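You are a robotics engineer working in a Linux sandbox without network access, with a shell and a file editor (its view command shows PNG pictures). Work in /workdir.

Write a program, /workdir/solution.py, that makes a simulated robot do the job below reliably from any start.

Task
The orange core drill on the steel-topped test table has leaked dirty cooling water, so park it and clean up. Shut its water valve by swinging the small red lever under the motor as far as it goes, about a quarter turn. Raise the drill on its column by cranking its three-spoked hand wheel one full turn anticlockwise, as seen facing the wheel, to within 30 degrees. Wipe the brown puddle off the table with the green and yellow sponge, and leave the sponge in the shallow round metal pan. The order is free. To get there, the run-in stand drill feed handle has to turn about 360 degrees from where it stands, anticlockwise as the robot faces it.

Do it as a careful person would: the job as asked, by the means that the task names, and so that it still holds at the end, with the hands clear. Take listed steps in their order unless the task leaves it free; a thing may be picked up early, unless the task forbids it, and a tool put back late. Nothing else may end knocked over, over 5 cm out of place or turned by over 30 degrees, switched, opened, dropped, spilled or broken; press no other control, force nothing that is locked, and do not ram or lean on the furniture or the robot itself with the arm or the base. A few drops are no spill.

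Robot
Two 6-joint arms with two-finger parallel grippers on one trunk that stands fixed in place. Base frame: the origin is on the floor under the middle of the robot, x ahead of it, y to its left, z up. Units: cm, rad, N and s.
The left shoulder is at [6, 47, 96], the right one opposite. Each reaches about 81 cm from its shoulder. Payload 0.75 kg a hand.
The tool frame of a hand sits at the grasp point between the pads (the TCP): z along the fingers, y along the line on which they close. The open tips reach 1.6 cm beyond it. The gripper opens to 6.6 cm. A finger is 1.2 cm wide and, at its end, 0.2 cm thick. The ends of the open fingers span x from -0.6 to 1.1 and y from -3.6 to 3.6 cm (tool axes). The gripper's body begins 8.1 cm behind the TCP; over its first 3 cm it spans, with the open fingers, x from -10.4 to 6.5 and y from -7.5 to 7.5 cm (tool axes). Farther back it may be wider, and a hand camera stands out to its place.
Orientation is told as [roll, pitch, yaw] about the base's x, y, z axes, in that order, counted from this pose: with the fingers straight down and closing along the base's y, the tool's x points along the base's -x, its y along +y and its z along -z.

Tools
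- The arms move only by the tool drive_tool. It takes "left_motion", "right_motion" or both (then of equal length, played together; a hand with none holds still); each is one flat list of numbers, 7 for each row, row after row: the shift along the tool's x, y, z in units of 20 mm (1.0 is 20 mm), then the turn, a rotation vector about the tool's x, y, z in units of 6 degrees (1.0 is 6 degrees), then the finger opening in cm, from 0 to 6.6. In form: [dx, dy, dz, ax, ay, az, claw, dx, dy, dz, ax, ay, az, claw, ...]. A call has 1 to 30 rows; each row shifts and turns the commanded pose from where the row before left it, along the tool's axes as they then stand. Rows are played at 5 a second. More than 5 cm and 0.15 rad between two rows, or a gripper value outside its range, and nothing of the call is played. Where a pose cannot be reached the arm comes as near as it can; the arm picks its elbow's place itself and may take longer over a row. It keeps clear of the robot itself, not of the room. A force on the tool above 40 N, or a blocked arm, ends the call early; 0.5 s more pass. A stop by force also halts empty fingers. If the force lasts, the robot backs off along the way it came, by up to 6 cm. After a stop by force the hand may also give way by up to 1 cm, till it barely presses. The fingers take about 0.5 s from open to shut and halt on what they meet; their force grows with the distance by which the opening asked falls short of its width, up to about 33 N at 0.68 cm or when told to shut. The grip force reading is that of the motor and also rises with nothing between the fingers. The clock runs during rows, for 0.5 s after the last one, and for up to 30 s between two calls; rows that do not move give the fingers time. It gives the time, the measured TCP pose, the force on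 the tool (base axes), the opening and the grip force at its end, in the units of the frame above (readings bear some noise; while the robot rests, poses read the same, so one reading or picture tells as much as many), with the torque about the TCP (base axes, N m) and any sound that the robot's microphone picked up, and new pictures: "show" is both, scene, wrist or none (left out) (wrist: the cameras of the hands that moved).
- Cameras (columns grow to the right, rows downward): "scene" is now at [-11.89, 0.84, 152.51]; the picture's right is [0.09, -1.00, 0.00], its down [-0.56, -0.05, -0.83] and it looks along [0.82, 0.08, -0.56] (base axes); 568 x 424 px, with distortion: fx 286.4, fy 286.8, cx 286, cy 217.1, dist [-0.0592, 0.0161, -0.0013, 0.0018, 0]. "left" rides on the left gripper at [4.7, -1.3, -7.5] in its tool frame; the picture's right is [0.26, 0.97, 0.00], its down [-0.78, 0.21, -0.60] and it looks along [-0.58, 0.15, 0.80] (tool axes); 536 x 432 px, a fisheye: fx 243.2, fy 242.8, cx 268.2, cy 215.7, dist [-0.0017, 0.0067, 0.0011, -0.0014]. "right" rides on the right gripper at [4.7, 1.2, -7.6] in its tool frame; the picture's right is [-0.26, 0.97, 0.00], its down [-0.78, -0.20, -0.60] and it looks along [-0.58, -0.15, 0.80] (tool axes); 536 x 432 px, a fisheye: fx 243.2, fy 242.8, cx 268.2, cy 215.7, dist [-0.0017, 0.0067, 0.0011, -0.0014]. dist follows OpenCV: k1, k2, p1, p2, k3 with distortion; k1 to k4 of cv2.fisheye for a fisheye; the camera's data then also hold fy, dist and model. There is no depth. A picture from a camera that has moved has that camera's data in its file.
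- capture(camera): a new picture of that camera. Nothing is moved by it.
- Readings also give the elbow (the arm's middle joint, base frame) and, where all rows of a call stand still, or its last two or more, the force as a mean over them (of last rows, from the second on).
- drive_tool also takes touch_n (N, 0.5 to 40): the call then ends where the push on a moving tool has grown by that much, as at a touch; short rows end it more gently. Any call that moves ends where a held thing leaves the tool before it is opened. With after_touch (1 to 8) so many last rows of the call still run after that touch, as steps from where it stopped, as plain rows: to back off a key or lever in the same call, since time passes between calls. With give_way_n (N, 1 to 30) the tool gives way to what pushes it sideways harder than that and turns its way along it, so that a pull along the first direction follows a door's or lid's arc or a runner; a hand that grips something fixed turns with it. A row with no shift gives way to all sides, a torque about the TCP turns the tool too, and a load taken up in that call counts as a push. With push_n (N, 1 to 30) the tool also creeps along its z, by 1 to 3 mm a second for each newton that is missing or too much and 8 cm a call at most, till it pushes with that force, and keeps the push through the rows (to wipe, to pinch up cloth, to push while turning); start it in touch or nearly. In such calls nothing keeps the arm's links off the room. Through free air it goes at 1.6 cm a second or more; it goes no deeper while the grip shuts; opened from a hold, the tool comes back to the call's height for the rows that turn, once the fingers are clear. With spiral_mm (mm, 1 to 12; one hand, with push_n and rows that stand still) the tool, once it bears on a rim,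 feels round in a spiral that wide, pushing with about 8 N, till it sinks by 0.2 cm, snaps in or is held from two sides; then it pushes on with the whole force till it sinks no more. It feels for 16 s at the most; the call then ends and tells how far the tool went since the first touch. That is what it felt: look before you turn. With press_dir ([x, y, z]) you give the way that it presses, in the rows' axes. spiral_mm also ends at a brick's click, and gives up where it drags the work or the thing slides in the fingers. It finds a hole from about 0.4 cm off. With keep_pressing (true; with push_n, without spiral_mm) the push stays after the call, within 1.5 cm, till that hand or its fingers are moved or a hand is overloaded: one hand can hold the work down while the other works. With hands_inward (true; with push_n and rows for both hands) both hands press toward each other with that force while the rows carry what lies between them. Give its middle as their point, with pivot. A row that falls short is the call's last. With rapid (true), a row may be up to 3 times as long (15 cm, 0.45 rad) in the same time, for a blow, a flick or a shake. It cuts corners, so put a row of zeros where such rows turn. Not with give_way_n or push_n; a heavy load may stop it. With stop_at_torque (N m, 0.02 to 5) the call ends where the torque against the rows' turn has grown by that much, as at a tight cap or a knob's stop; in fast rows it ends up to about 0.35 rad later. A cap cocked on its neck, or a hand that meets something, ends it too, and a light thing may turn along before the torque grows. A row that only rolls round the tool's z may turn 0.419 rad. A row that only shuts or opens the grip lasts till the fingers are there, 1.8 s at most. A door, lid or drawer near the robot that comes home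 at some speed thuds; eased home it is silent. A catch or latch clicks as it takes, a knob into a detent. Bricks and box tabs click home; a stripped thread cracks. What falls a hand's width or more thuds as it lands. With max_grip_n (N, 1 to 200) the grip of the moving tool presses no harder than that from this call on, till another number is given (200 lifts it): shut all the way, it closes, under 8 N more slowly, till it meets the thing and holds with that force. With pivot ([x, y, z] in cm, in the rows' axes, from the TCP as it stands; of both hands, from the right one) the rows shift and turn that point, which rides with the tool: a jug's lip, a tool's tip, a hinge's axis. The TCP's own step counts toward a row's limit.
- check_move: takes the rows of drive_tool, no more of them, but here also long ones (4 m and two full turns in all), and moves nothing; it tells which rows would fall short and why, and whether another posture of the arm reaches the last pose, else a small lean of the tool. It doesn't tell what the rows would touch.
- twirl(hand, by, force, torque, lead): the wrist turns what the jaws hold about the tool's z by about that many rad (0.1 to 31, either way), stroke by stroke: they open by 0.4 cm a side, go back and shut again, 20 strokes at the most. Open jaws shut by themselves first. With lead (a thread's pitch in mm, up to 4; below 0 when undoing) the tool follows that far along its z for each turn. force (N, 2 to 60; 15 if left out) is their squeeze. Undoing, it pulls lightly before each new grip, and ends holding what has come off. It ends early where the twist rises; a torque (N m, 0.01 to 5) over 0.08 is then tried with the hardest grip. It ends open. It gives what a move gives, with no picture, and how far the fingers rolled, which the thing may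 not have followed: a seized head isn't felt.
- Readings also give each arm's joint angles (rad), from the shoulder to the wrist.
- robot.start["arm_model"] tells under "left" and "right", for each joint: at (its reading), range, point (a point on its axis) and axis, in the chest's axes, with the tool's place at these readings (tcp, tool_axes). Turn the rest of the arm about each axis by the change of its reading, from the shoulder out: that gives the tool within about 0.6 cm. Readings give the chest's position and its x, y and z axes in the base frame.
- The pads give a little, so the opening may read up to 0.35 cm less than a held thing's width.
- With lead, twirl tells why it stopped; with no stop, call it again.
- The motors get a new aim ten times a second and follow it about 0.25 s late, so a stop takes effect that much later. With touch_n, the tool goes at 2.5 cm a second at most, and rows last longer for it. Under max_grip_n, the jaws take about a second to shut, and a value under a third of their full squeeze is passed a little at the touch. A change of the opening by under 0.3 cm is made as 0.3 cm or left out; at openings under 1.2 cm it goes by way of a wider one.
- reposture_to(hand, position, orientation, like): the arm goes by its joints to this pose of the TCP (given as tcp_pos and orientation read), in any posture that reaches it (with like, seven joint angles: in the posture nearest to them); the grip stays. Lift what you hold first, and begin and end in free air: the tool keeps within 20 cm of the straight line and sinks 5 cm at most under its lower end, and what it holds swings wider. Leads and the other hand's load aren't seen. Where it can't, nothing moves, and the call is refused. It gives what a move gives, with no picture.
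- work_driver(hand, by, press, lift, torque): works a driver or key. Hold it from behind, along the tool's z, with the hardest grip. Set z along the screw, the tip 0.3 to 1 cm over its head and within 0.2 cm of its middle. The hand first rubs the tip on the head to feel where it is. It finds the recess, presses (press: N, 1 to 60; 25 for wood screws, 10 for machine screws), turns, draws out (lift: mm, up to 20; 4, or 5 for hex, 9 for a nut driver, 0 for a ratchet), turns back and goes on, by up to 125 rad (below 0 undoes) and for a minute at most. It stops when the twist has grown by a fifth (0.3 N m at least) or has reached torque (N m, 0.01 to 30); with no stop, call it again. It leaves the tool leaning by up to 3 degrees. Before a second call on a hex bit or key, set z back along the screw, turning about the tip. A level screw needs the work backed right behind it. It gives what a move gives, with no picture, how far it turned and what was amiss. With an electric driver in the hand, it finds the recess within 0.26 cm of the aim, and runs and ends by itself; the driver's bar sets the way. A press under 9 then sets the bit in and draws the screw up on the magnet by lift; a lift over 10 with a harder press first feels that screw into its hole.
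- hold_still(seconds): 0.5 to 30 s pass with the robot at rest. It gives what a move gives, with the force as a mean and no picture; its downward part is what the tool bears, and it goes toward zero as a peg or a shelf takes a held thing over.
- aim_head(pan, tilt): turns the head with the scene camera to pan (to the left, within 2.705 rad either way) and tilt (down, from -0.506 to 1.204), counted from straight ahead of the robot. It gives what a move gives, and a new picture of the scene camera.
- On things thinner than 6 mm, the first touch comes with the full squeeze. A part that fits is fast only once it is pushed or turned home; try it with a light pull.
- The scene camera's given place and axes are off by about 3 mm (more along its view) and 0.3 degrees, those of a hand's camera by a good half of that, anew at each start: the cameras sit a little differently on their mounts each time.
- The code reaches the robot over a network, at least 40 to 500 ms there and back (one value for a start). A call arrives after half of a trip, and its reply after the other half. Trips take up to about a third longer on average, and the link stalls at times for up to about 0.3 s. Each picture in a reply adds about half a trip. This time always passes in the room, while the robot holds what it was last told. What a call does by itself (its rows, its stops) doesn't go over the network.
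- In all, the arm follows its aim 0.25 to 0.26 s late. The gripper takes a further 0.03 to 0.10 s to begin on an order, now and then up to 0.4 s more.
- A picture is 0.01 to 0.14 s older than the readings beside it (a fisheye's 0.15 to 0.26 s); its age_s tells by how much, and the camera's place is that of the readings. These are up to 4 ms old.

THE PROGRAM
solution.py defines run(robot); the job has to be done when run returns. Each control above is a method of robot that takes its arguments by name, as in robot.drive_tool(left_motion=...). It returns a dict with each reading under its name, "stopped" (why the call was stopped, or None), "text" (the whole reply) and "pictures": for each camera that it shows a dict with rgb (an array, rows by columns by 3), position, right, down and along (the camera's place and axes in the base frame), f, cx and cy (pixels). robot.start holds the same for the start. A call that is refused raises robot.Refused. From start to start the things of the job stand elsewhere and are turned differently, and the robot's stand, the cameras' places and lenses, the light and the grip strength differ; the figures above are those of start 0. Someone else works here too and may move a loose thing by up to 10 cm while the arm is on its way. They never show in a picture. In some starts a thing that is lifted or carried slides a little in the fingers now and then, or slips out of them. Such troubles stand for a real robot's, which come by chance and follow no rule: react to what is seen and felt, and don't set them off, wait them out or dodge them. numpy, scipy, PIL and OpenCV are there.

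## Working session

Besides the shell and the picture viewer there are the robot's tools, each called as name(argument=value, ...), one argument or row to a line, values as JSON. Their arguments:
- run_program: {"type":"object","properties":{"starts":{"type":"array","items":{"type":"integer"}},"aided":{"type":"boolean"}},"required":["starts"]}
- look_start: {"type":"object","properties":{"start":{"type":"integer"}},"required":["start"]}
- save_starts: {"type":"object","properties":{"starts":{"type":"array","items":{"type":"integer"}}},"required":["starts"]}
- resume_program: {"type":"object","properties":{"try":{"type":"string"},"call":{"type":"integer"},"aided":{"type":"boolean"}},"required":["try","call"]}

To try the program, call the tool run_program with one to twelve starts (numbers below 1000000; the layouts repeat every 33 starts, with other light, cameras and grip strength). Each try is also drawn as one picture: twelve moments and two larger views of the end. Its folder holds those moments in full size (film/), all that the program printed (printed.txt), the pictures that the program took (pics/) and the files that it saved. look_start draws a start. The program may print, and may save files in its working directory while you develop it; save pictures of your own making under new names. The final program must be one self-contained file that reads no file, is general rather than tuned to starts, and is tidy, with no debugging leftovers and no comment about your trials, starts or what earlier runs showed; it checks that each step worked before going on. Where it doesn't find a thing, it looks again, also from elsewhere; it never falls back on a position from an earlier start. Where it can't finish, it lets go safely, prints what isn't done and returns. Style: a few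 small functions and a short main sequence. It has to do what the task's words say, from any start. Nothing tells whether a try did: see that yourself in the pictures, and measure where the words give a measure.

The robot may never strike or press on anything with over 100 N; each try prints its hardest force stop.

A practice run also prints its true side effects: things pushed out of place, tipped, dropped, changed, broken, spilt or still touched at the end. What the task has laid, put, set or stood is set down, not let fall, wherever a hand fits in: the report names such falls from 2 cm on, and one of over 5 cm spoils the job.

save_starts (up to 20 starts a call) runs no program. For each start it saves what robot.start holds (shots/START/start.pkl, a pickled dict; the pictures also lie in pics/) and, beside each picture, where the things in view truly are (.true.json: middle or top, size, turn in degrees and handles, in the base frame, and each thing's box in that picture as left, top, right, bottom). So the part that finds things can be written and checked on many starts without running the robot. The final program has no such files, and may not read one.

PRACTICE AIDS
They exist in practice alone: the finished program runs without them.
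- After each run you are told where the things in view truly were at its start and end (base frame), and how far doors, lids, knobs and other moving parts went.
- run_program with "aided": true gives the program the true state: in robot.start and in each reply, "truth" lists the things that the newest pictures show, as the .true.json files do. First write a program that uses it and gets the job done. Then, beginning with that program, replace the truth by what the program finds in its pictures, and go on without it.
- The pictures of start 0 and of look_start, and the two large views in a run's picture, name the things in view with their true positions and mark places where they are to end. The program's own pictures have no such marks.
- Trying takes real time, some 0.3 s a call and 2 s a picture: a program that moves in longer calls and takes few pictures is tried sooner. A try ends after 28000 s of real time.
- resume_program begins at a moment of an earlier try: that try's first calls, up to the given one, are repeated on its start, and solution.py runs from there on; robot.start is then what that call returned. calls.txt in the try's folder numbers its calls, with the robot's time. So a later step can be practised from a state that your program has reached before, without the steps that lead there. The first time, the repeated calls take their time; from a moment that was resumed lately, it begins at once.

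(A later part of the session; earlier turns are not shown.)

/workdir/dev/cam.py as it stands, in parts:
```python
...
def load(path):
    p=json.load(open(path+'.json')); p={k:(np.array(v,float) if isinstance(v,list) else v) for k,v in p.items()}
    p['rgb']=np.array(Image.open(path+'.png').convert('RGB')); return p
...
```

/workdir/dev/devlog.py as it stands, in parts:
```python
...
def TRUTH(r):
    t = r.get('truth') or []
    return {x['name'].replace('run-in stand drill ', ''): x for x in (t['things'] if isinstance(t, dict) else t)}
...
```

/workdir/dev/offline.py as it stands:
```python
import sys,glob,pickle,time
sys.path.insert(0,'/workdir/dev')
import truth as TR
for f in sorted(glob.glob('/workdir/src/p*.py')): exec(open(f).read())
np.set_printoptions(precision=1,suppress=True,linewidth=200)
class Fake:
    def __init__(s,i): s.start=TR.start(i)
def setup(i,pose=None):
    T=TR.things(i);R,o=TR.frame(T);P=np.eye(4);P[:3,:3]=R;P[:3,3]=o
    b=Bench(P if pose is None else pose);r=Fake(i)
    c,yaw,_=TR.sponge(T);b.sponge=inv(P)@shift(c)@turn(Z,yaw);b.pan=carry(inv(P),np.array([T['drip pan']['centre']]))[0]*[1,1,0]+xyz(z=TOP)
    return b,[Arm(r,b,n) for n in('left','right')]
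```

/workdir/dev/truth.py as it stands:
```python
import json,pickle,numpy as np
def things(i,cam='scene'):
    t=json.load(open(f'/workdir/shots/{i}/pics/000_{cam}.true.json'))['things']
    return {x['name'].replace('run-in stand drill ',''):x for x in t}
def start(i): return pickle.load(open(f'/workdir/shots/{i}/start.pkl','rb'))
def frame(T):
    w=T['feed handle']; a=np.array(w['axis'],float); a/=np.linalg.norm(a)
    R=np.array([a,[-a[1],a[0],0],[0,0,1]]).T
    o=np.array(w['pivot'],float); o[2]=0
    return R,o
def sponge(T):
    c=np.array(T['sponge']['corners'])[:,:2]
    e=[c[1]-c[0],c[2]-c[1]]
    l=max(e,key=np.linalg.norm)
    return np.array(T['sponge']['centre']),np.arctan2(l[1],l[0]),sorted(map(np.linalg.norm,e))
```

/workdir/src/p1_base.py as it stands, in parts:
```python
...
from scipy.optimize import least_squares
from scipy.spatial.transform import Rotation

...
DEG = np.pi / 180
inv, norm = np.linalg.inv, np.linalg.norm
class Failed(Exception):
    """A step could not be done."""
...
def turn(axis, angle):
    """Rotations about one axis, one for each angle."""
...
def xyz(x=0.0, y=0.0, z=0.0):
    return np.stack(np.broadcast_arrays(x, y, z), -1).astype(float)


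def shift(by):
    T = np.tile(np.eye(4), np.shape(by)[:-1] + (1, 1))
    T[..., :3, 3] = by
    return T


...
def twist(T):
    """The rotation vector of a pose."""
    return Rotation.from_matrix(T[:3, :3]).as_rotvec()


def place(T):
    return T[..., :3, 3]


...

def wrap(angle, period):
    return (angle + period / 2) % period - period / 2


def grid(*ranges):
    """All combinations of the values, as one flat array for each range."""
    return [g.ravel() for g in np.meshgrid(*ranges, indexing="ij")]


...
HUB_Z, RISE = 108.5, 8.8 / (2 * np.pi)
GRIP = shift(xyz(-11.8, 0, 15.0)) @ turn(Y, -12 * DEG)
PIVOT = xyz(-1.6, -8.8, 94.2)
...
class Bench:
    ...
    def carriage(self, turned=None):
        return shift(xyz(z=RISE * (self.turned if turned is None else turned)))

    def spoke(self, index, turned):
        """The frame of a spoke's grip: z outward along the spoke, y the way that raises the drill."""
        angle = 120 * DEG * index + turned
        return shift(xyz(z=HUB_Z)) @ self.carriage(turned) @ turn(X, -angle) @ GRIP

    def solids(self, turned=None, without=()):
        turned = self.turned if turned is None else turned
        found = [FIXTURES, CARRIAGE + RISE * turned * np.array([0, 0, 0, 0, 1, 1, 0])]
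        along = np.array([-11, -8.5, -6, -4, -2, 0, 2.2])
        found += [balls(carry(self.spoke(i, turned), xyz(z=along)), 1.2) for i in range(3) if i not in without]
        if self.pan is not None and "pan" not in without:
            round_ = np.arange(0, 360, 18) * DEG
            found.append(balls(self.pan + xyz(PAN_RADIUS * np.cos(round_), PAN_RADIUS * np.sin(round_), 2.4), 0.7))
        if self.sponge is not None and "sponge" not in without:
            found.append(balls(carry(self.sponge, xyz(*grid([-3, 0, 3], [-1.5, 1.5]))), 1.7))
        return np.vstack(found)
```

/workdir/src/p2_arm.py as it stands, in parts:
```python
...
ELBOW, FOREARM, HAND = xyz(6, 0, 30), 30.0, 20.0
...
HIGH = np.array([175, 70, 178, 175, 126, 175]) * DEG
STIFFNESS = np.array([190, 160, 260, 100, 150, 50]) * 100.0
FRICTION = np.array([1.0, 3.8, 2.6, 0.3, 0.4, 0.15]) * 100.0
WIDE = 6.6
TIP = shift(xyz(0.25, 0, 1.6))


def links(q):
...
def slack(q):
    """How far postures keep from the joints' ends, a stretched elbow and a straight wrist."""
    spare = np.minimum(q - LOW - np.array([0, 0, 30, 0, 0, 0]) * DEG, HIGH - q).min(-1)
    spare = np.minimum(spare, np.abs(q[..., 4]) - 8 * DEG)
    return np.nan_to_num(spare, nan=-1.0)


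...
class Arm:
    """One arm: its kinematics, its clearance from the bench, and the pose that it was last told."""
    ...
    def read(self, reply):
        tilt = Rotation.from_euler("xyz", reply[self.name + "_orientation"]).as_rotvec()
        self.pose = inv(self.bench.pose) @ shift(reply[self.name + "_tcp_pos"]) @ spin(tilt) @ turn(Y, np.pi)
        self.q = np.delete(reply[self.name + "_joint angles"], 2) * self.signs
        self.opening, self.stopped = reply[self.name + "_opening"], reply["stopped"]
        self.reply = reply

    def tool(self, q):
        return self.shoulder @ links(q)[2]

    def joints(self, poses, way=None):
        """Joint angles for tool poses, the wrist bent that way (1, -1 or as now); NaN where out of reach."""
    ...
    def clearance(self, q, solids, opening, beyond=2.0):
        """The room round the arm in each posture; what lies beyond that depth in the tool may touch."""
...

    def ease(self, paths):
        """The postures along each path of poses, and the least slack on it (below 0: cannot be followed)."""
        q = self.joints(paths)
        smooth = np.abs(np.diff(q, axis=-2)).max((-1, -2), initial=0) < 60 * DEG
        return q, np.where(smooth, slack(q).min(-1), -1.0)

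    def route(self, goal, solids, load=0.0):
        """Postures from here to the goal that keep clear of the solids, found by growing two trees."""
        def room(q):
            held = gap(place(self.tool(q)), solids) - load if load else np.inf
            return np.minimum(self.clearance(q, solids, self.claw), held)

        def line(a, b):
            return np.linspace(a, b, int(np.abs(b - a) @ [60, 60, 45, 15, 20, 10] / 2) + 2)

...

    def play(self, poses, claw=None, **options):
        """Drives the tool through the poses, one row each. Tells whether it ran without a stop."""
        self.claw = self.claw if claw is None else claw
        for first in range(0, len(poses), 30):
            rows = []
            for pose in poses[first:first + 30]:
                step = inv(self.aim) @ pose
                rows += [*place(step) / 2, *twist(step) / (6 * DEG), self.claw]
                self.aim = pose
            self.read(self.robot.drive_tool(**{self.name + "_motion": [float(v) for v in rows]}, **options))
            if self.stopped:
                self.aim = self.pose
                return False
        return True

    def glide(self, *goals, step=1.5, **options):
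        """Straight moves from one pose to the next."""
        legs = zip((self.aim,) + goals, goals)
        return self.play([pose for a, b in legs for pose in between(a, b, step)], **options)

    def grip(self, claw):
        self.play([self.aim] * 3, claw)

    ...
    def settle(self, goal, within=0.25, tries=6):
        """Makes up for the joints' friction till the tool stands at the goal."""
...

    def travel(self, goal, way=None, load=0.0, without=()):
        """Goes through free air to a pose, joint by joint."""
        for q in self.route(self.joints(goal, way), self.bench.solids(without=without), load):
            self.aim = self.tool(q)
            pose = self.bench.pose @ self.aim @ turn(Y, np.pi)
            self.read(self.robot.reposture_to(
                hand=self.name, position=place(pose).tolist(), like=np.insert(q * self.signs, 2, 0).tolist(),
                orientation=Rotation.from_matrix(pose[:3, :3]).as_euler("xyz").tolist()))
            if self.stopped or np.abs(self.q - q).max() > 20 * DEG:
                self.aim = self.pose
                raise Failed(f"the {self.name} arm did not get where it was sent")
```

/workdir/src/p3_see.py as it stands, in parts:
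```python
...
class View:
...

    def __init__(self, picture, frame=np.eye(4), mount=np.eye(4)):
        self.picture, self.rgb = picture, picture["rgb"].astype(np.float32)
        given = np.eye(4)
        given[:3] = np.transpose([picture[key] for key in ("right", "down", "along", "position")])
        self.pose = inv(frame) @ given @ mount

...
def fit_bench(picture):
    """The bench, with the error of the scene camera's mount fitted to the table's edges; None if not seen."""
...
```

View /workdir/pics/m.png

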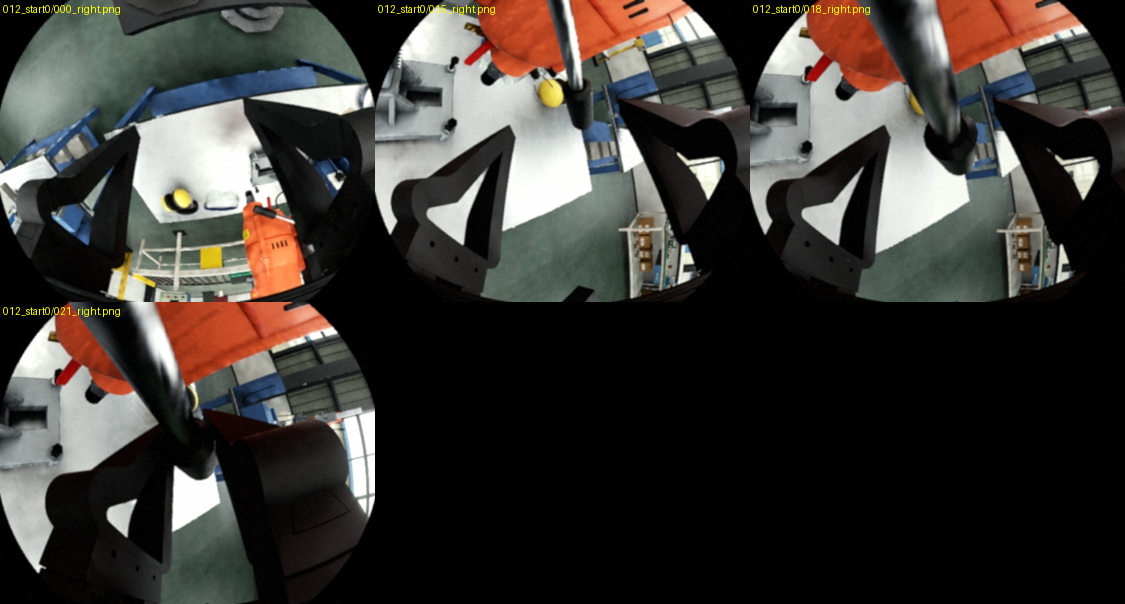

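```bash
cd /workdir; head -8 runs/013_start0/printed.txt | cut -c1-200; cat > dev/a3.py <<'E'
import pickle,sys
exec(open('/workdir/dev/offline.py').read())
L=pickle.load(open(sys.argv[1]+'/log.pkl','rb'))
b,(l,r)=setup(0,L[0]['bench'])
def jac(arm,q):
    T=arm.tool(q);J=[]
    for i in range(6):
        d=np.zeros(6);d[i]=1e-5
        U=arm.tool(q+d);J.append(np.r_[(place(U)-place(T))/100,twist(U@inv(T))]/1e-5)
    return np.array(J).T
for e in L:
    q=e['q'];J=jac(r,q);R=inv(e['bench'])[:3,:3]
    w=np.r_[R@e['r']['right_force'],R@e['r']['right_ft_torque']]
    th=e['turned']
    print('%.1f'%e['r']['clock'],'q',(q/DEG).round(1),'dq',(e['qaim']-q)/DEG,'tau',J.T@w,'F',w[:3].round(0),w[3:])
E
python3 dev/a3.py runs/013_start0
```

```text
 24.0 r crank                  n8 at [-11.9 -15.6 105.1] lag [-0.5 -1.1  6.2] F [ -1  -2 -23] op 1.8 q [ 28  35  72  96 -78  22] wheel -16   
   lead 2.4 turned 16.5 [ 0.1 -0.   1.1] [-1.2 -0.3 -1.5] dq [-0.5 -4.6 -1.1 -3.6 -1.  -0.8] |F| 23 [0.41, -0.17, 0.31]
 25.7 r crank                  n5 at [-11.8 -16.  110.4] lag [-1.2  0.2  6.6] F [ -1  -3 -22] op 1.8 q [ 27  35  72  82 -83  12] wheel -36   
   lead 4.2 turned 34.0 [ 0.2 -0.   1.1] [-2.  -0.4 -2.9] dq [ 0.7 -4.8 -1.5 -4.  -0.5 -0.8] |F| 23 [0.38, 0.0, 0.33]
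 27.3 r crank                  n5 at [-11.7 -14.8 115.8] lag [-1.8  1.7  6.2] F [-14 -15 -24] op 1.8 q [ 27  35  71  67 -85   1] wheel -56   
   lead 5.3 turned 52.5 [ 0.3 -0.   0.9] [-2.3 -0.6 -4.4] dq [ 1.9 -4.5 -1.2 -4.2  0.3  0.1] |F| 31 [0.18, 0.23, 0.3]
 28.9 r crank                  n5 at [-11.6 -11.8 120.7] lag [-2.2  3.2  5. ] F [ -2 -14 -18] op 1.8 q [ 27  35  71  51 -84 -10] wheel -77   
   lead 5.6 turned 72.0 [ 0.4 -0.1  0.7] [-2.7 -0.7 -4.9] dq [ 3.1 -3.8 -1.  -3.7  1.2  0.3] |F| 23 [0.15, -0.18, -0.52]
24.0 q [ 27.5  34.9  72.1  96.5 -78.   22.1] dq [-0.5 -4.6 -1.1 -3.6 -1.  -0.8] tau [-0.4 11.9  7.3  4.6  1.2  0.3] F [ -1.  -2. -23.] [ 0.4 -0.2  0.3]
25.7 q [ 27.3  34.9  71.9  82.2 -82.6  12.3] dq [ 0.7 -4.8 -1.5 -4.  -0.5 -0.8] tau [-1.  11.6  7.2  4.6  1.2  0.3] F [ -1.  -3. -22.] [0.4 0.  0.3]
27.3 q [ 27.1  34.8  71.2  67.1 -84.6   0.8] dq [ 1.9 -4.5 -1.2 -4.2  0.3  0.1] tau [-6.8  9.3  8.2  5.9 -1.9  0. ] F [-14. -15. -24.] [0.2 0.2 0.3]
28.9 q [ 26.8  34.7  70.8  51.  -83.6 -10. ] dq [ 3.1 -3.8 -1.  -3.7  1.2  0.3] tau [-8.4  7.9  5.7  4.7 -1.1 -0.1] F [ -2. -14. -18.] [ 0.2 -0.2 -0.5]
30.6 q [ 26.8  34.2  70.4  35.4 -78.8 -20.2] dq [ 3.8 -2.2 -0.6 -3.4  1.3  0.6] tau [-12.1   0.9   3.    4.8  -4.   -0.1] F [-14. -24. -13.] [ 0.2 -0.3 -0.4]
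32.5 q [ 26.7  33.9  70.1  20.  -71.6 -28.4] dq [ 4.3 -0.6 -0.3 -3.   1.6  0.4] tau [-12.8  -4.1  -0.5   3.9  -3.9  -0. ] F [-10. -26.  -4.] [ 0.2 -0.3 -0.2]
34.3 q [ 26.7  33.6  70.    4.7 -62.3 -35.3] dq [ 4.2  1.1 -0.1 -2.5  1.6  0.9] tau [-12.4  -9.1  -3.    3.   -4.8  -0.2] F [-16. -29.   1.] [-0.2 -0.6  0.1]
35.5 q [ 26.6  33.6  70.1   2.3 -61.  -37.1] dq [  3.7   2.3  -0.1 -16.   11.1  -0.7] tau [ 0.1  0.4  0.5 -0.6  0.5 -0.4] F [-0. -0.  0.] [-0.8  0.3  0.1]
36.3 q [ 26.7  33.6  70.1   2.5 -61.  -37.1] dq [-0.1 -0.1  0.2 -0.3 -0.1  0.2] tau [ 0.3 -0.   0.4 -0.7  0.2 -0.4] F [-2. -1. -0.] [-0.8  0.2  0.1]
38.3 q [ 26.7  33.6  70.    0.2 -59.5 -38.4] dq [  3.5   2.5   0.  -14.4  10.    0.5] tau [ 0.2 -1.3 -0.3 -0.7 -0.1 -0.4] F [-3. -2.  1.] [-0.9  0.2  0.2]
39.1 q [ 26.7  33.6  70.    0.4 -59.6 -38.4] dq [ 0.  -0.   0.1 -0.2 -0.1  0. ] tau [-0.4 -0.5  0.5 -0.5 -0.1 -0.4] F [-4. -3. -1.] [-0.9  0.2  0.1]
```

```bash
cd /workdir; python3 - <<'E'
s=open('src/p2_arm.py').read()
i=s.index("    def route(");j=s.index("    def play(")
s=s[:i]+'''    def route(self, goal, solids):
        """The postures on the shortest way to the goal, among random ones, that keeps clear of the solids."""
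        def room(q):
            return self.clearance(q, solids, self.claw)

        def free(a, b):
            q = np.linspace(a, b, int(np.abs(b - a) @ SWEEP / 2.5) + 2)
            wanted = [spare - 0.3 + 0.15 * norm(place(self.tool(q)) - end, axis=-1) for end, spare in ends]
            return (room(q) >= np.minimum(ROOM, np.minimum(*wanted))).all()

        ends = [(place(self.tool(q)), room(q)) for q in (self.q, goal)]
        random = np.random.default_rng(0)
        vias = self.q + random.uniform(size=(600, 1)) * (goal - self.q)
        vias += random.uniform(0.05, 0.6, (600, 1)) * random.normal(size=(600, 6))
        nodes = np.vstack([self.q, goal, vias[(slack(vias) > 0) & (room(vias) > ROOM)]])
        length = (norm((nodes[:, None] - nodes) * SWEEP, axis=-1) + 10) ** 1.2
        for _ in range(600):
            before, way = dijkstra(length, indices=1, return_predecessors=True)[1], [0]
            if before[0] < 0:
                break
            while way[-1] != 1:
                way.append(before[way[-1]])
            blocked = [(a, b) for a, b in zip(way, way[1:]) if not free(nodes[a], nodes[b])]
            if not blocked:
                return [q for a, b in zip(nodes[way], nodes[way[1:]])
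                        for q in np.linspace(a, b, int(np.abs(b - a) @ SWEEP / 90) + 2)[1:]]
            for a, b in blocked:
                length[a, b] = length[b, a] = np.inf
        raise Failed(f"no free way for the {self.name} arm")

'''+s[j:]
s=s.replace("def travel(self, goal, way=None, load=0.0, without=()):","def travel(self, goal, way=None, without=()):").replace("self.bench.solids(without=without), load)","self.bench.solids(without=without))")
s=s.replace("FRICTION = np.array([1.0, 3.8, 2.6, 0.3, 0.4, 0.15]) * 100.0\n","SWEEP = np.array([60, 60, 45, 15, 20, 10])\nROOM = 3.5\n").replace("[190, 160, 260, 100, 150, 50]","[190, 160, 260, 70, 120, 50]")
open('src/p2_arm.py','w').write(s)
s=open('src/p1_base.py').read()
s=s.replace("from scipy.spatial","from scipy.sparse.csgraph import dijkstra\nfrom scipy.spatial")
s=s.replace('''def wrap(''','''def unit(vectors):
    return vectors / norm(vectors, axis=-1, keepdims=True)


def frame(origin, z, about_y):
    """Frames with that z axis and a y axis as near the given one as can be."""
    x = unit(np.cross(about_y, z))
    T = shift(origin + 0 * x)
    T[..., :3, :3] = np.stack(np.broadcast_arrays(x, np.cross(unit(z), x), unit(z)), -1)
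    return T


def wrap(''')
open('src/p1_base.py','w').write(s)
s=open('src/p3_see.py').read()
s=s.replace("picture, frame=np.eye(4), mount","picture, base=np.eye(4), mount").replace("inv(frame) @ given @ mount","inv(base) @ given @ mount")
open('src/p3_see.py','w').write(s)
E
cat > src/p4_drill.py <<'E'


# ---------------------------------------------------------------- the hand wheel

FULL_TURN = 2 * np.pi
BRACE = 14.0


def swung(wrist, spokes):
    """The poses of a hand that reaches from one wrist point to the grip of each spoke."""
    z = unit(place(spokes) - wrist)
    return frame(wrist + HAND * z, z, np.cross(spokes[..., :3, Z], z))


def plan_stroke(arm):
    """The spoke, end angle, wrist point and wrist bend for a stroke that the wrist can make alone."""
    bench, plans = arm.bench, []
    left = FULL_TURN - bench.turned
    for index, share, way in zip(*grid(range(3), [1, 0.75, 0.5, 0.25], [-1, 1])):
        angles = bench.turned + np.linspace(0, share * left / np.ceil(left / (140 * DEG)), 13)
        spokes = bench.spoke(index, angles)
        arc = place(bench.spoke(index, angles[6] + np.arange(-60, 61, 15) * DEG))
        wrist = least_squares(lambda w: norm(arc - w, axis=1) - HAND, xyz(-25, 0, HUB_Z)).x
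        path = swung(wrist, bench.spoke(index, np.r_[angles, angles[-1] + 12 * DEG]))
        q, spare = arm.ease(np.r_[[path[0] @ BACK], path, [path[-2] @ BACK]], way)
        if spare > 0:
            room = min(arm.clearance(q[k + 1], bench.solids(angles[k], [index]), WIDE) for k in range(13))
            worth = angles[-1] - angles[0] + min(spare, 30 * DEG) - 0.05 * np.abs(q[0] - arm.q).max()
            plans += [(worth, index, angles[-1], wrist, way)] if room > 1 else []
    if not plans:
        raise Failed("no spoke of the hand wheel is within reach")
    return max(plans, key=lambda plan: plan[0])[1:]


def crank(arm, index, until):
    """Turns the wheel by the gripped spoke: the wrist swings it round while the big joints brace."""
    bench, lead = arm.bench, 0.0
    wrist = place(arm.pose @ shift(xyz(z=-HAND)))
    while bench.turned < until - 3 * DEG and lead < 25 * DEG:
        angles = np.linspace(bench.turned, min(bench.turned + 20 * DEG, until), 6)[1:]
        forces = BRACE * bench.spoke(index, angles)[:, :3, Y]
        ran = arm.glide(*map(arm.straining, swung(wrist, bench.spoke(index, angles + lead)), forces))
        near = bench.turned + np.arange(-30, 60, 0.5) * DEG
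        bench.turned = near[norm(place(bench.spoke(index, near)) - place(arm.pose), axis=1).argmin()]
        lead += 0.7 * (angles[-1] - bench.turned)
        e=inv(bench.spoke(index, bench.turned))@arm.pose
        print('   lead %.1f turned %.1f'%(lead/DEG, bench.turned/DEG), place(e), 'dq',(arm.joints(arm.aim)-arm.q)/DEG,'|F| %.0f'%norm(arm.reply[arm.name+'_force']),arm.reply[arm.name+'_ft_torque'])
        if not ran or arm.opening < 1:
            break
    arm.glide(arm.pose)


def stroke(arm):
    index, until, wrist, way = plan_stroke(arm)
    grasp = swung(wrist, arm.bench.spoke(index, arm.bench.turned))
    arm.travel(grasp @ BACK, way)
    arm.glide(grasp, step=1.0)
    arm.settle(grasp, 0.4)
    arm.grip(0)
    if arm.opening > 1:
        crank(arm, index, until)
    arm.grip(WIDE)
    arm.glide(arm.pose @ BACK)
E
python3 - <<'E'
s=open('/workdir/src/p2_arm.py').read()
s=s.replace("def ease(self, paths):","def ease(self, paths, way=None):").replace("q = self.joints(paths)\n","q = self.joints(paths, way)\n")
s=s.replace("TIP = shift(xyz(0.25, 0, 1.6))\n","TIP = shift(xyz(0.25, 0, 1.6))\nBACK = shift(xyz(z=-7))\n")
open('/workdir/src/p2_arm.py','w').write(s)
s=open('/workdir/src/p1_base.py').read()
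s=s.replace("GRIP = shift(xyz(-11.8, 0, 15.0)) @ turn(Y, -12 * DEG)","GRIP = shift(xyz(-11.9, 0, 15.5)) @ turn(Y, -12 * DEG)").replace("[-11, -8.5, -6, -4, -2, 0, 2.2]","[-11.5, -9, -6.5, -4.5, -2.5, -0.5, 1.7]")
open('/workdir/src/p1_base.py','w').write(s)
E
cat > dev/t3.py <<'E'
exec(open('/workdir/dev/offline.py').read())
for i in (0,2,12,18,20,6,28):
    b,arms=setup(i)
    arm=min(arms,key=lambda a:norm(place(a.shoulder)[:2]-[-25,0]))
    print('start',i,arm.name)
    while b.turned<FULL_TURN-.1:
        t=time.time()
        index,until,wrist,way=plan_stroke(arm)
        an=np.linspace(b.turned,until,7);P=swung(wrist,b.spoke(index,an));q=arm.joints(P,way)
        room=min(arm.clearance(q[k],b.solids(an[k]),WIDE,beyond=-5) for k in range(7))
        t1=time.time()
        r=arm.route(arm.joints(P[0]@BACK,way),b.solids())
        print('  spoke',index,'from %.0f to %.0f'%(wrap(index*120+b.turned/DEG,360),wrap(index*120+until/DEG,360)),'way',way,'W',wrist,'q',(q[0]/DEG).round(),(q[-1]/DEG).round(),'room %.1f'%room,'res %.2f'%np.abs(norm(place(P)-place(b.spoke(index,an)),axis=1)).max(),'legs',len(r),'%.1f %.1f'%(t1-t,time.time()-t1))
        b.turned=until;arm.q=arm.joints(P[-1]@BACK,way)
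E
python3 dev/t3.py
```

```text
start 0 right
  spoke 2 from -120 to 0 way -1 W [-20.9   2.3 109.3] q [ 28.  42.  57. 115. -84.  24.] [ 28.  42.  57.  19. -78. -38.] room -1.3 res 0.06 legs 4 0.1 9.4
  spoke 0 from 120 to -120 way 1 W [-24.3   1.  113. ] q [  28.   32.   68.   39.   24. -151.] [  28.   32.   68.  -73.   75. -151.] room 0.3 res 0.12 legs 3 0.1 0.5
  spoke 2 from 120 to -120 way 1 W [-24.3   1.  116. ] q [  28.   31.   63.   33.   28. -144.] [  28.   31.   63.  -72.   77. -156.] room 0.3 res 0.12 legs 2 0.1 0.4
start 2 right
  spoke 2 from -120 to 0 way -1 W [-20.9   2.3 109.3] q [ 23.  37.  66. 113. -78.  25.] [ 23.  37.  66.  17. -81. -32.] room -1.3 res 0.06 legs 4 0.1 9.4
  spoke 1 from -120 to 0 way -1 W [-20.9   2.3 112.2] q [ 23.  36.  63. 114. -80.  21.] [ 23.  36.  63.  17. -76. -33.] room -1.3 res 0.06 legs 2 0.1 0.3
  spoke 0 from -120 to 0 way -1 W [-20.9   2.3 115.2] q [ 23.  35.  58. 115. -82.  16.] [ 23.  35.  58.  17. -72. -35.] room -1.3 res 0.06 legs 3 0.1 0.3
start 12 right
  spoke 2 from -120 to 0 way -1 W [-20.9   2.3 109.3] q [ 30.  32.  75. 114. -83.  32.] [ 30.  32.  75.  19. -87. -38.] room -1.3 res 0.06 legs 5 0.1 9.3
  spoke 1 from -120 to 0 way -1 W [-20.9   2.3 112.2] q [ 30.  31.  71. 115. -85.  27.] [ 30.  31.  71.  19. -82. -39.] room -1.3 res 0.06 legs 2 0.1 0.3
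  spoke 2 from 120 to -120 way 1 W [-24.3   1.  116. ] q [  31.   22.   79.   35.   22. -146.] [  31.   22.   79.  -73.   78. -150.] room 0.3 res 0.12 legs 3 0.1 0.5
start 18 right
  spoke 1 from 120 to -120 way 1 W [-24.3   1.  110.1] q [  33.   39.   61.   31.   21. -141.] [  33.   39.   61.  -73.   79. -150.] room 0.3 res 0.12 legs 2 0.1 0.1
  spoke 0 from 120 to -120 way 1 W [-24.3   1.  113. ] q [  33.   38.   57.   25.   26. -135.] [  33.   38.   57.  -72.   81. -154.] room 0.3 res 0.12 legs 2 0.1 0.3
  spoke 2 from 120 to -120 way 1 W [-24.3   1.  116. ] q [  33.   38.   52.   21.   30. -131.] [  33.   38.   52.  -71.   83. -160.] room 0.3 res 0.12 legs 2 0.1 0.6
start 20 right
  spoke 1 from 120 to -120 way 1 W [-24.3   1.  110.1] q [  26.   44.   52.   37.   29. -150.] [  26.   44.   52.  -72.   74. -156.] room 0.3 res 0.12 legs 2 0.1 0.2
  spoke 0 from 120 to -120 way 1 W [-24.3   1.  113. ] q [  26.   44.   47.   32.   33. -144.] [  26.   44.   47.  -71.   75. -161.] room 0.3 res 0.12 legs 2 0.1 0.3
  spoke 2 from 120 to -120 way 1 W [-24.3   1.  116. ] q [  26.   44.   41.   28.   38. -139.] [  26.   44.   41.  -70.   77. -167.] room 0.3 res 0.12 legs 2 0.1 0.6
start 6 right
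  spoke 0 from 0 to 120 way 1 W [-26.7   2.  110.6] q [   5.  -51.  158. -140.   79.  127.] [  5. -51. 158. -72.  12. -37.] room 1.7 res 0.07 legs 4 0.1 3.1
  spoke 2 from 0 to 120 way 1 W [-26.7   2.  113.5] q [   5.  -54.  153. -139.   74.  122.] [  5. -54. 153. -46.  16. -64.] room 1.7 res 0.07 legs 3 0.1 1.5
  spoke 2 from 120 to -120 way 1 W [-24.3   1.  116. ] q [  -9.  -51.  148.   21.   23. -131.] [  -9.  -51.  148.  -72.   83. -152.] room 0.3 res 0.12 legs 2 0.1 0.2
start 28 left
  spoke 1 from 120 to -120 way 1 W [-24.3   1.  110.1] q [-24.  33.  71.  56. 103. 139.] [-24.  33.  71.  76.  19.  32.] room 0.3 res 0.12 legs 3 0.1 0.5
  spoke 0 from 120 to -120 way 1 W [-24.3   1.  113. ] q [-24.  32.  68.  57. 106. 143.] [-24.  32.  68.  63.  21.  45.] room 0.3 res 0.12 legs 2 0.1 0.5
  spoke 2 from 120 to -120 way 1 W [-24.3   1.  116. ] q [-24.  31.  64.  58. 108. 147.] [-24.  31.  64.  53.  23.  56.] room 0.3 res 0.12 legs 2 0.1 0.5
```

```bash
cd /workdir; python3 - <<'E'
s=open('src/p4_drill.py').read()
i=s.index("def swung");j=s.index("def crank")
s=s[:i]+'''def swung(wrist, spokes):
    """The poses of a hand that reaches from one wrist point to each of the spokes."""
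    reach, outward = place(spokes) - wrist, spokes[..., :3, Z]
    across = reach - outward * (reach * outward).sum(-1, keepdims=True)
    z = across + outward * np.sqrt(HAND ** 2 - (across * across).sum(-1, keepdims=True))
    return frame(wrist + z, z, np.cross(outward, z))


def plan_stroke(arm):
    """The spoke, end angle, wrist point and wrist bend for a stroke that the wrist can make alone."""
    bench, plans = arm.bench, []
    left = FULL_TURN - bench.turned
    for index, share, way in zip(*grid(range(3), [1, 0.75, 0.5, 0.25], [-1, 1])):
        angles = bench.turned + np.linspace(0, share * left / np.ceil(left / (140 * DEG)), 13)
        wrist = place(bench.carriage(angles[7])) + xyz(-25.3, 0, HUB_Z)
        path = swung(wrist, bench.spoke(index, np.r_[angles, angles[-1] + 12 * DEG]))
        q, spare = arm.ease(np.r_[[path[0] @ BACK], path, [path[-2] @ BACK]], way)
        if spare > 0:
            room = min(arm.clearance(q[k + 1], bench.solids(angles[k], [index]), WIDE) for k in range(13))
            worth = angles[-1] - angles[0] + min(spare, 30 * DEG) - 0.05 * np.abs(q[0] - arm.q).max()
            plans += [(worth, index, angles[-1], wrist, way)] if room > 1 else []
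    if not plans:
        raise Failed("no spoke of the hand wheel is within reach")
    return max(plans, key=lambda plan: plan[0])[1:]


'''+s[j:]
open('src/p4_drill.py','w').write(s)
E
sed -i "s/'res %.2f'%np.abs(norm(place(P)-place(b.spoke(index,an)),axis=1)).max()/place(inv(b.spoke(index,an))@P)[::3,2]/" dev/t3.py; python3 dev/t3.py
```

```text
start 0 right
  spoke 2 from -120 to 0 way -1 W [-25.3   0.  110.2] q [ 28.  31.  76. 110. -63.  26.] [ 28.  31.  76.  20. -67. -29.] room 1.0 [-2.  -0.7 -2.4] legs 4 0.1 5.1
  spoke 1 from -120 to 0 way -1 W [-25.3   0.  113.1] q [ 28.  29.  72. 112. -65.  21.] [ 28.  29.  72.  21. -63. -31.] room 1.0 [-2.  -0.7 -2.4] legs 3 0.1 0.6
  spoke 0 from -120 to 0 way -1 W [-25.3   0.  116.1] q [ 28.  28.  68. 114. -67.  16.] [ 28.  28.  68.  22. -58. -33.] room 1.0 [-2.  -0.7 -2.4] legs 3 0.1 0.6
start 2 right
  spoke 2 from -120 to 0 way -1 W [-25.3   0.  110.2] q [ 22.  27.  82. 108. -58.  27.] [ 22.  27.  82.  16. -68. -23.] room 1.0 [-2.  -0.7 -2.4] legs 4 0.1 4.3
  spoke 1 from -120 to 0 way -1 W [-25.3   0.  113.1] q [ 22.  25.  79. 111. -59.  22.] [ 22.  25.  79.  17. -64. -24.] room 1.0 [-2.  -0.7 -2.4] legs 3 0.1 0.6
  spoke 0 from -120 to 0 way -1 W [-25.3   0.  116.1] q [ 22.  24.  76. 113. -61.  17.] [ 22.  24.  76.  18. -59. -26.] room 1.0 [-2.  -0.7 -2.4] legs 3 0.1 0.6
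start 12 right
  spoke 2 from -120 to 0 way -1 W [-25.3   0.  110.2] q [ 31.  23.  89. 108. -64.  33.] [ 31.  23.  89.  22. -73. -29.] room 1.0 [-2.  -0.7 -2.4] legs 5 0.1 6.8
  spoke 1 from -120 to 0 way -1 W [-25.3   0.  113.1] q [ 31.  21.  86. 110. -66.  28.] [ 31.  21.  86.  22. -69. -31.] room 1.0 [-2.  -0.7 -2.4] legs 2 0.1 0.7
  spoke 0 from -120 to 0 way -1 W [-25.3   0.  116.1] q [ 31.  19.  83. 112. -68.  23.] [ 31.  19.  83.  23. -64. -33.] room 1.0 [-2.  -0.7 -2.4] legs 3 0.1 0.6
start 18 right
  spoke 2 from -120 to 0 way -1 W [-25.3   0.  110.2] q [ 32.  36.  66. 112. -69.  24.] [ 32.  36.  66.  24. -65. -35.] room 1.0 [-2.  -0.7 -2.4] legs 3 0.1 6.2
  spoke 1 from -120 to 0 way -1 W [-25.3   0.  113.1] q [ 32.  35.  63. 114. -71.  19.] [ 32.  35.  63.  25. -61. -37.] room 1.0 [-2.  -0.7 -2.4] legs 3 0.1 0.6
  spoke 0 from -120 to 0 way -1 W [-25.3   0.  116.1] q [ 32.  34.  58. 115. -73.  15.] [ 32.  34.  58.  27. -56. -40.] room 1.0 [-2.  -0.7 -2.4] legs 3 0.1 0.6
start 20 right
  spoke 2 from -120 to 0 way -1 W [-25.3   0.  110.2] q [ 25.  41.  58. 114. -64.  17.] [ 25.  41.  58.  20. -59. -29.] room 1.0 [-2.  -0.7 -2.4] legs 4 0.1 2.8
  spoke 1 from -120 to 0 way -1 W [-25.3   0.  113.1] q [ 25.  40.  54. 116. -66.  12.] [ 25.  40.  54.  21. -55. -31.] room 1.0 [-2.  -0.7 -2.4] legs 3 0.1 0.7
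  spoke 1 from 0 to 120 way -1 W [-25.3   0.  116.1] q [ 25.  40.  49.  21. -52. -33.] [  25.   40.   49. -137.  -28.   21.] room 0.8 [ 1.3 -0.7 -0.1] legs 1 0.1 0.1
start 6 right
  spoke 0 from 0 to 120 way -1 W [-25.3   0.  110.2] q [-11. -52. 159.  22. -73. -34.] [-11. -52. 159. -99. -11. -17.] room 0.8 [ 1.3 -0.7 -0.1] legs 4 0.1 1.2
  spoke 2 from 0 to 120 way -1 W [-25.3   0.  113.1] q [-11. -54. 154.  23. -66. -37.] [ -11.  -54.  154. -131.  -14.   15.] room 0.8 [ 1.3 -0.7 -0.1] legs 2 0.1 0.1
  spoke 2 from 120 to -120 way 1 W [-25.3   0.  116.1] q [ -11.  -55.  149.   16.   22. -127.] [ -11.  -55.  149.  -71.   78. -157.] room 0.9 [-2.  -1.1 -0.1] legs 4 0.1 4.4
start 28 left
  spoke 2 from -120 to 0 way 1 W [-25.3   0.  110.2] q [-25.  35.  69.  63.  31.  36.] [ -25.   35.   69.  139.   87. -114.] room 1.0 [-2.  -0.7 -2.4] legs 3 0.1 2.7
  spoke 1 from -120 to 0 way 1 W [-25.3   0.  113.1] q [-25.  33.  66.  57.  33.  44.] [ -25.   33.   66.  139.   83. -110.] room 1.0 [-2.  -0.7 -2.4] legs 2 0.1 0.4
  spoke 0 from -120 to 0 way 1 W [-25.3   0.  116.1] q [-25.  33.  61.  51.  36.  51.] [ -25.   33.   61.  138.   79. -107.] room 1.0 [-2.  -0.7 -2.4] legs 2 0.1 0.3
```

```bash
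cd /workdir; sed -i 's/xyz(-25.3, 0, HUB_Z)/xyz(-24.7, 0, HUB_Z + 0.2)/' src/p4_drill.py
cat > dev/e8.py <<'E'
def run(robot):
    bench=fit_bench(robot.start['pictures']['scene'])
    arms=[Arm(robot,bench,n) for n in('left','right')]
    arm=min(arms,key=lambda a:norm(place(a.shoulder)[:2]-[-25,0]))
    for k in range(4):
        stroke(arm)
        r=robot.capture(camera='scene')
        print('TURNED %.1f'%(bench.turned/DEG),TRUTH(r).get('feed handle',{}).get('now'),'wall %.0f'%(_time.time()-_T0))
        if bench.turned>345*DEG:break
E
python3 - <<'E'
s=open('/workdir/src/p4_drill.py').read()
s=s.replace("""    arm.glide(grasp, step=1.0)
""","""    arm.robot.capture(camera=arm.name);arm.robot.capture(camera='scene')
    arm.glide(grasp, step=1.0)
""")
open('/workdir/src/p4_drill.py','w').write(s)
E
python3 dev/mk.py e8.py
```

```text
(no output)
```

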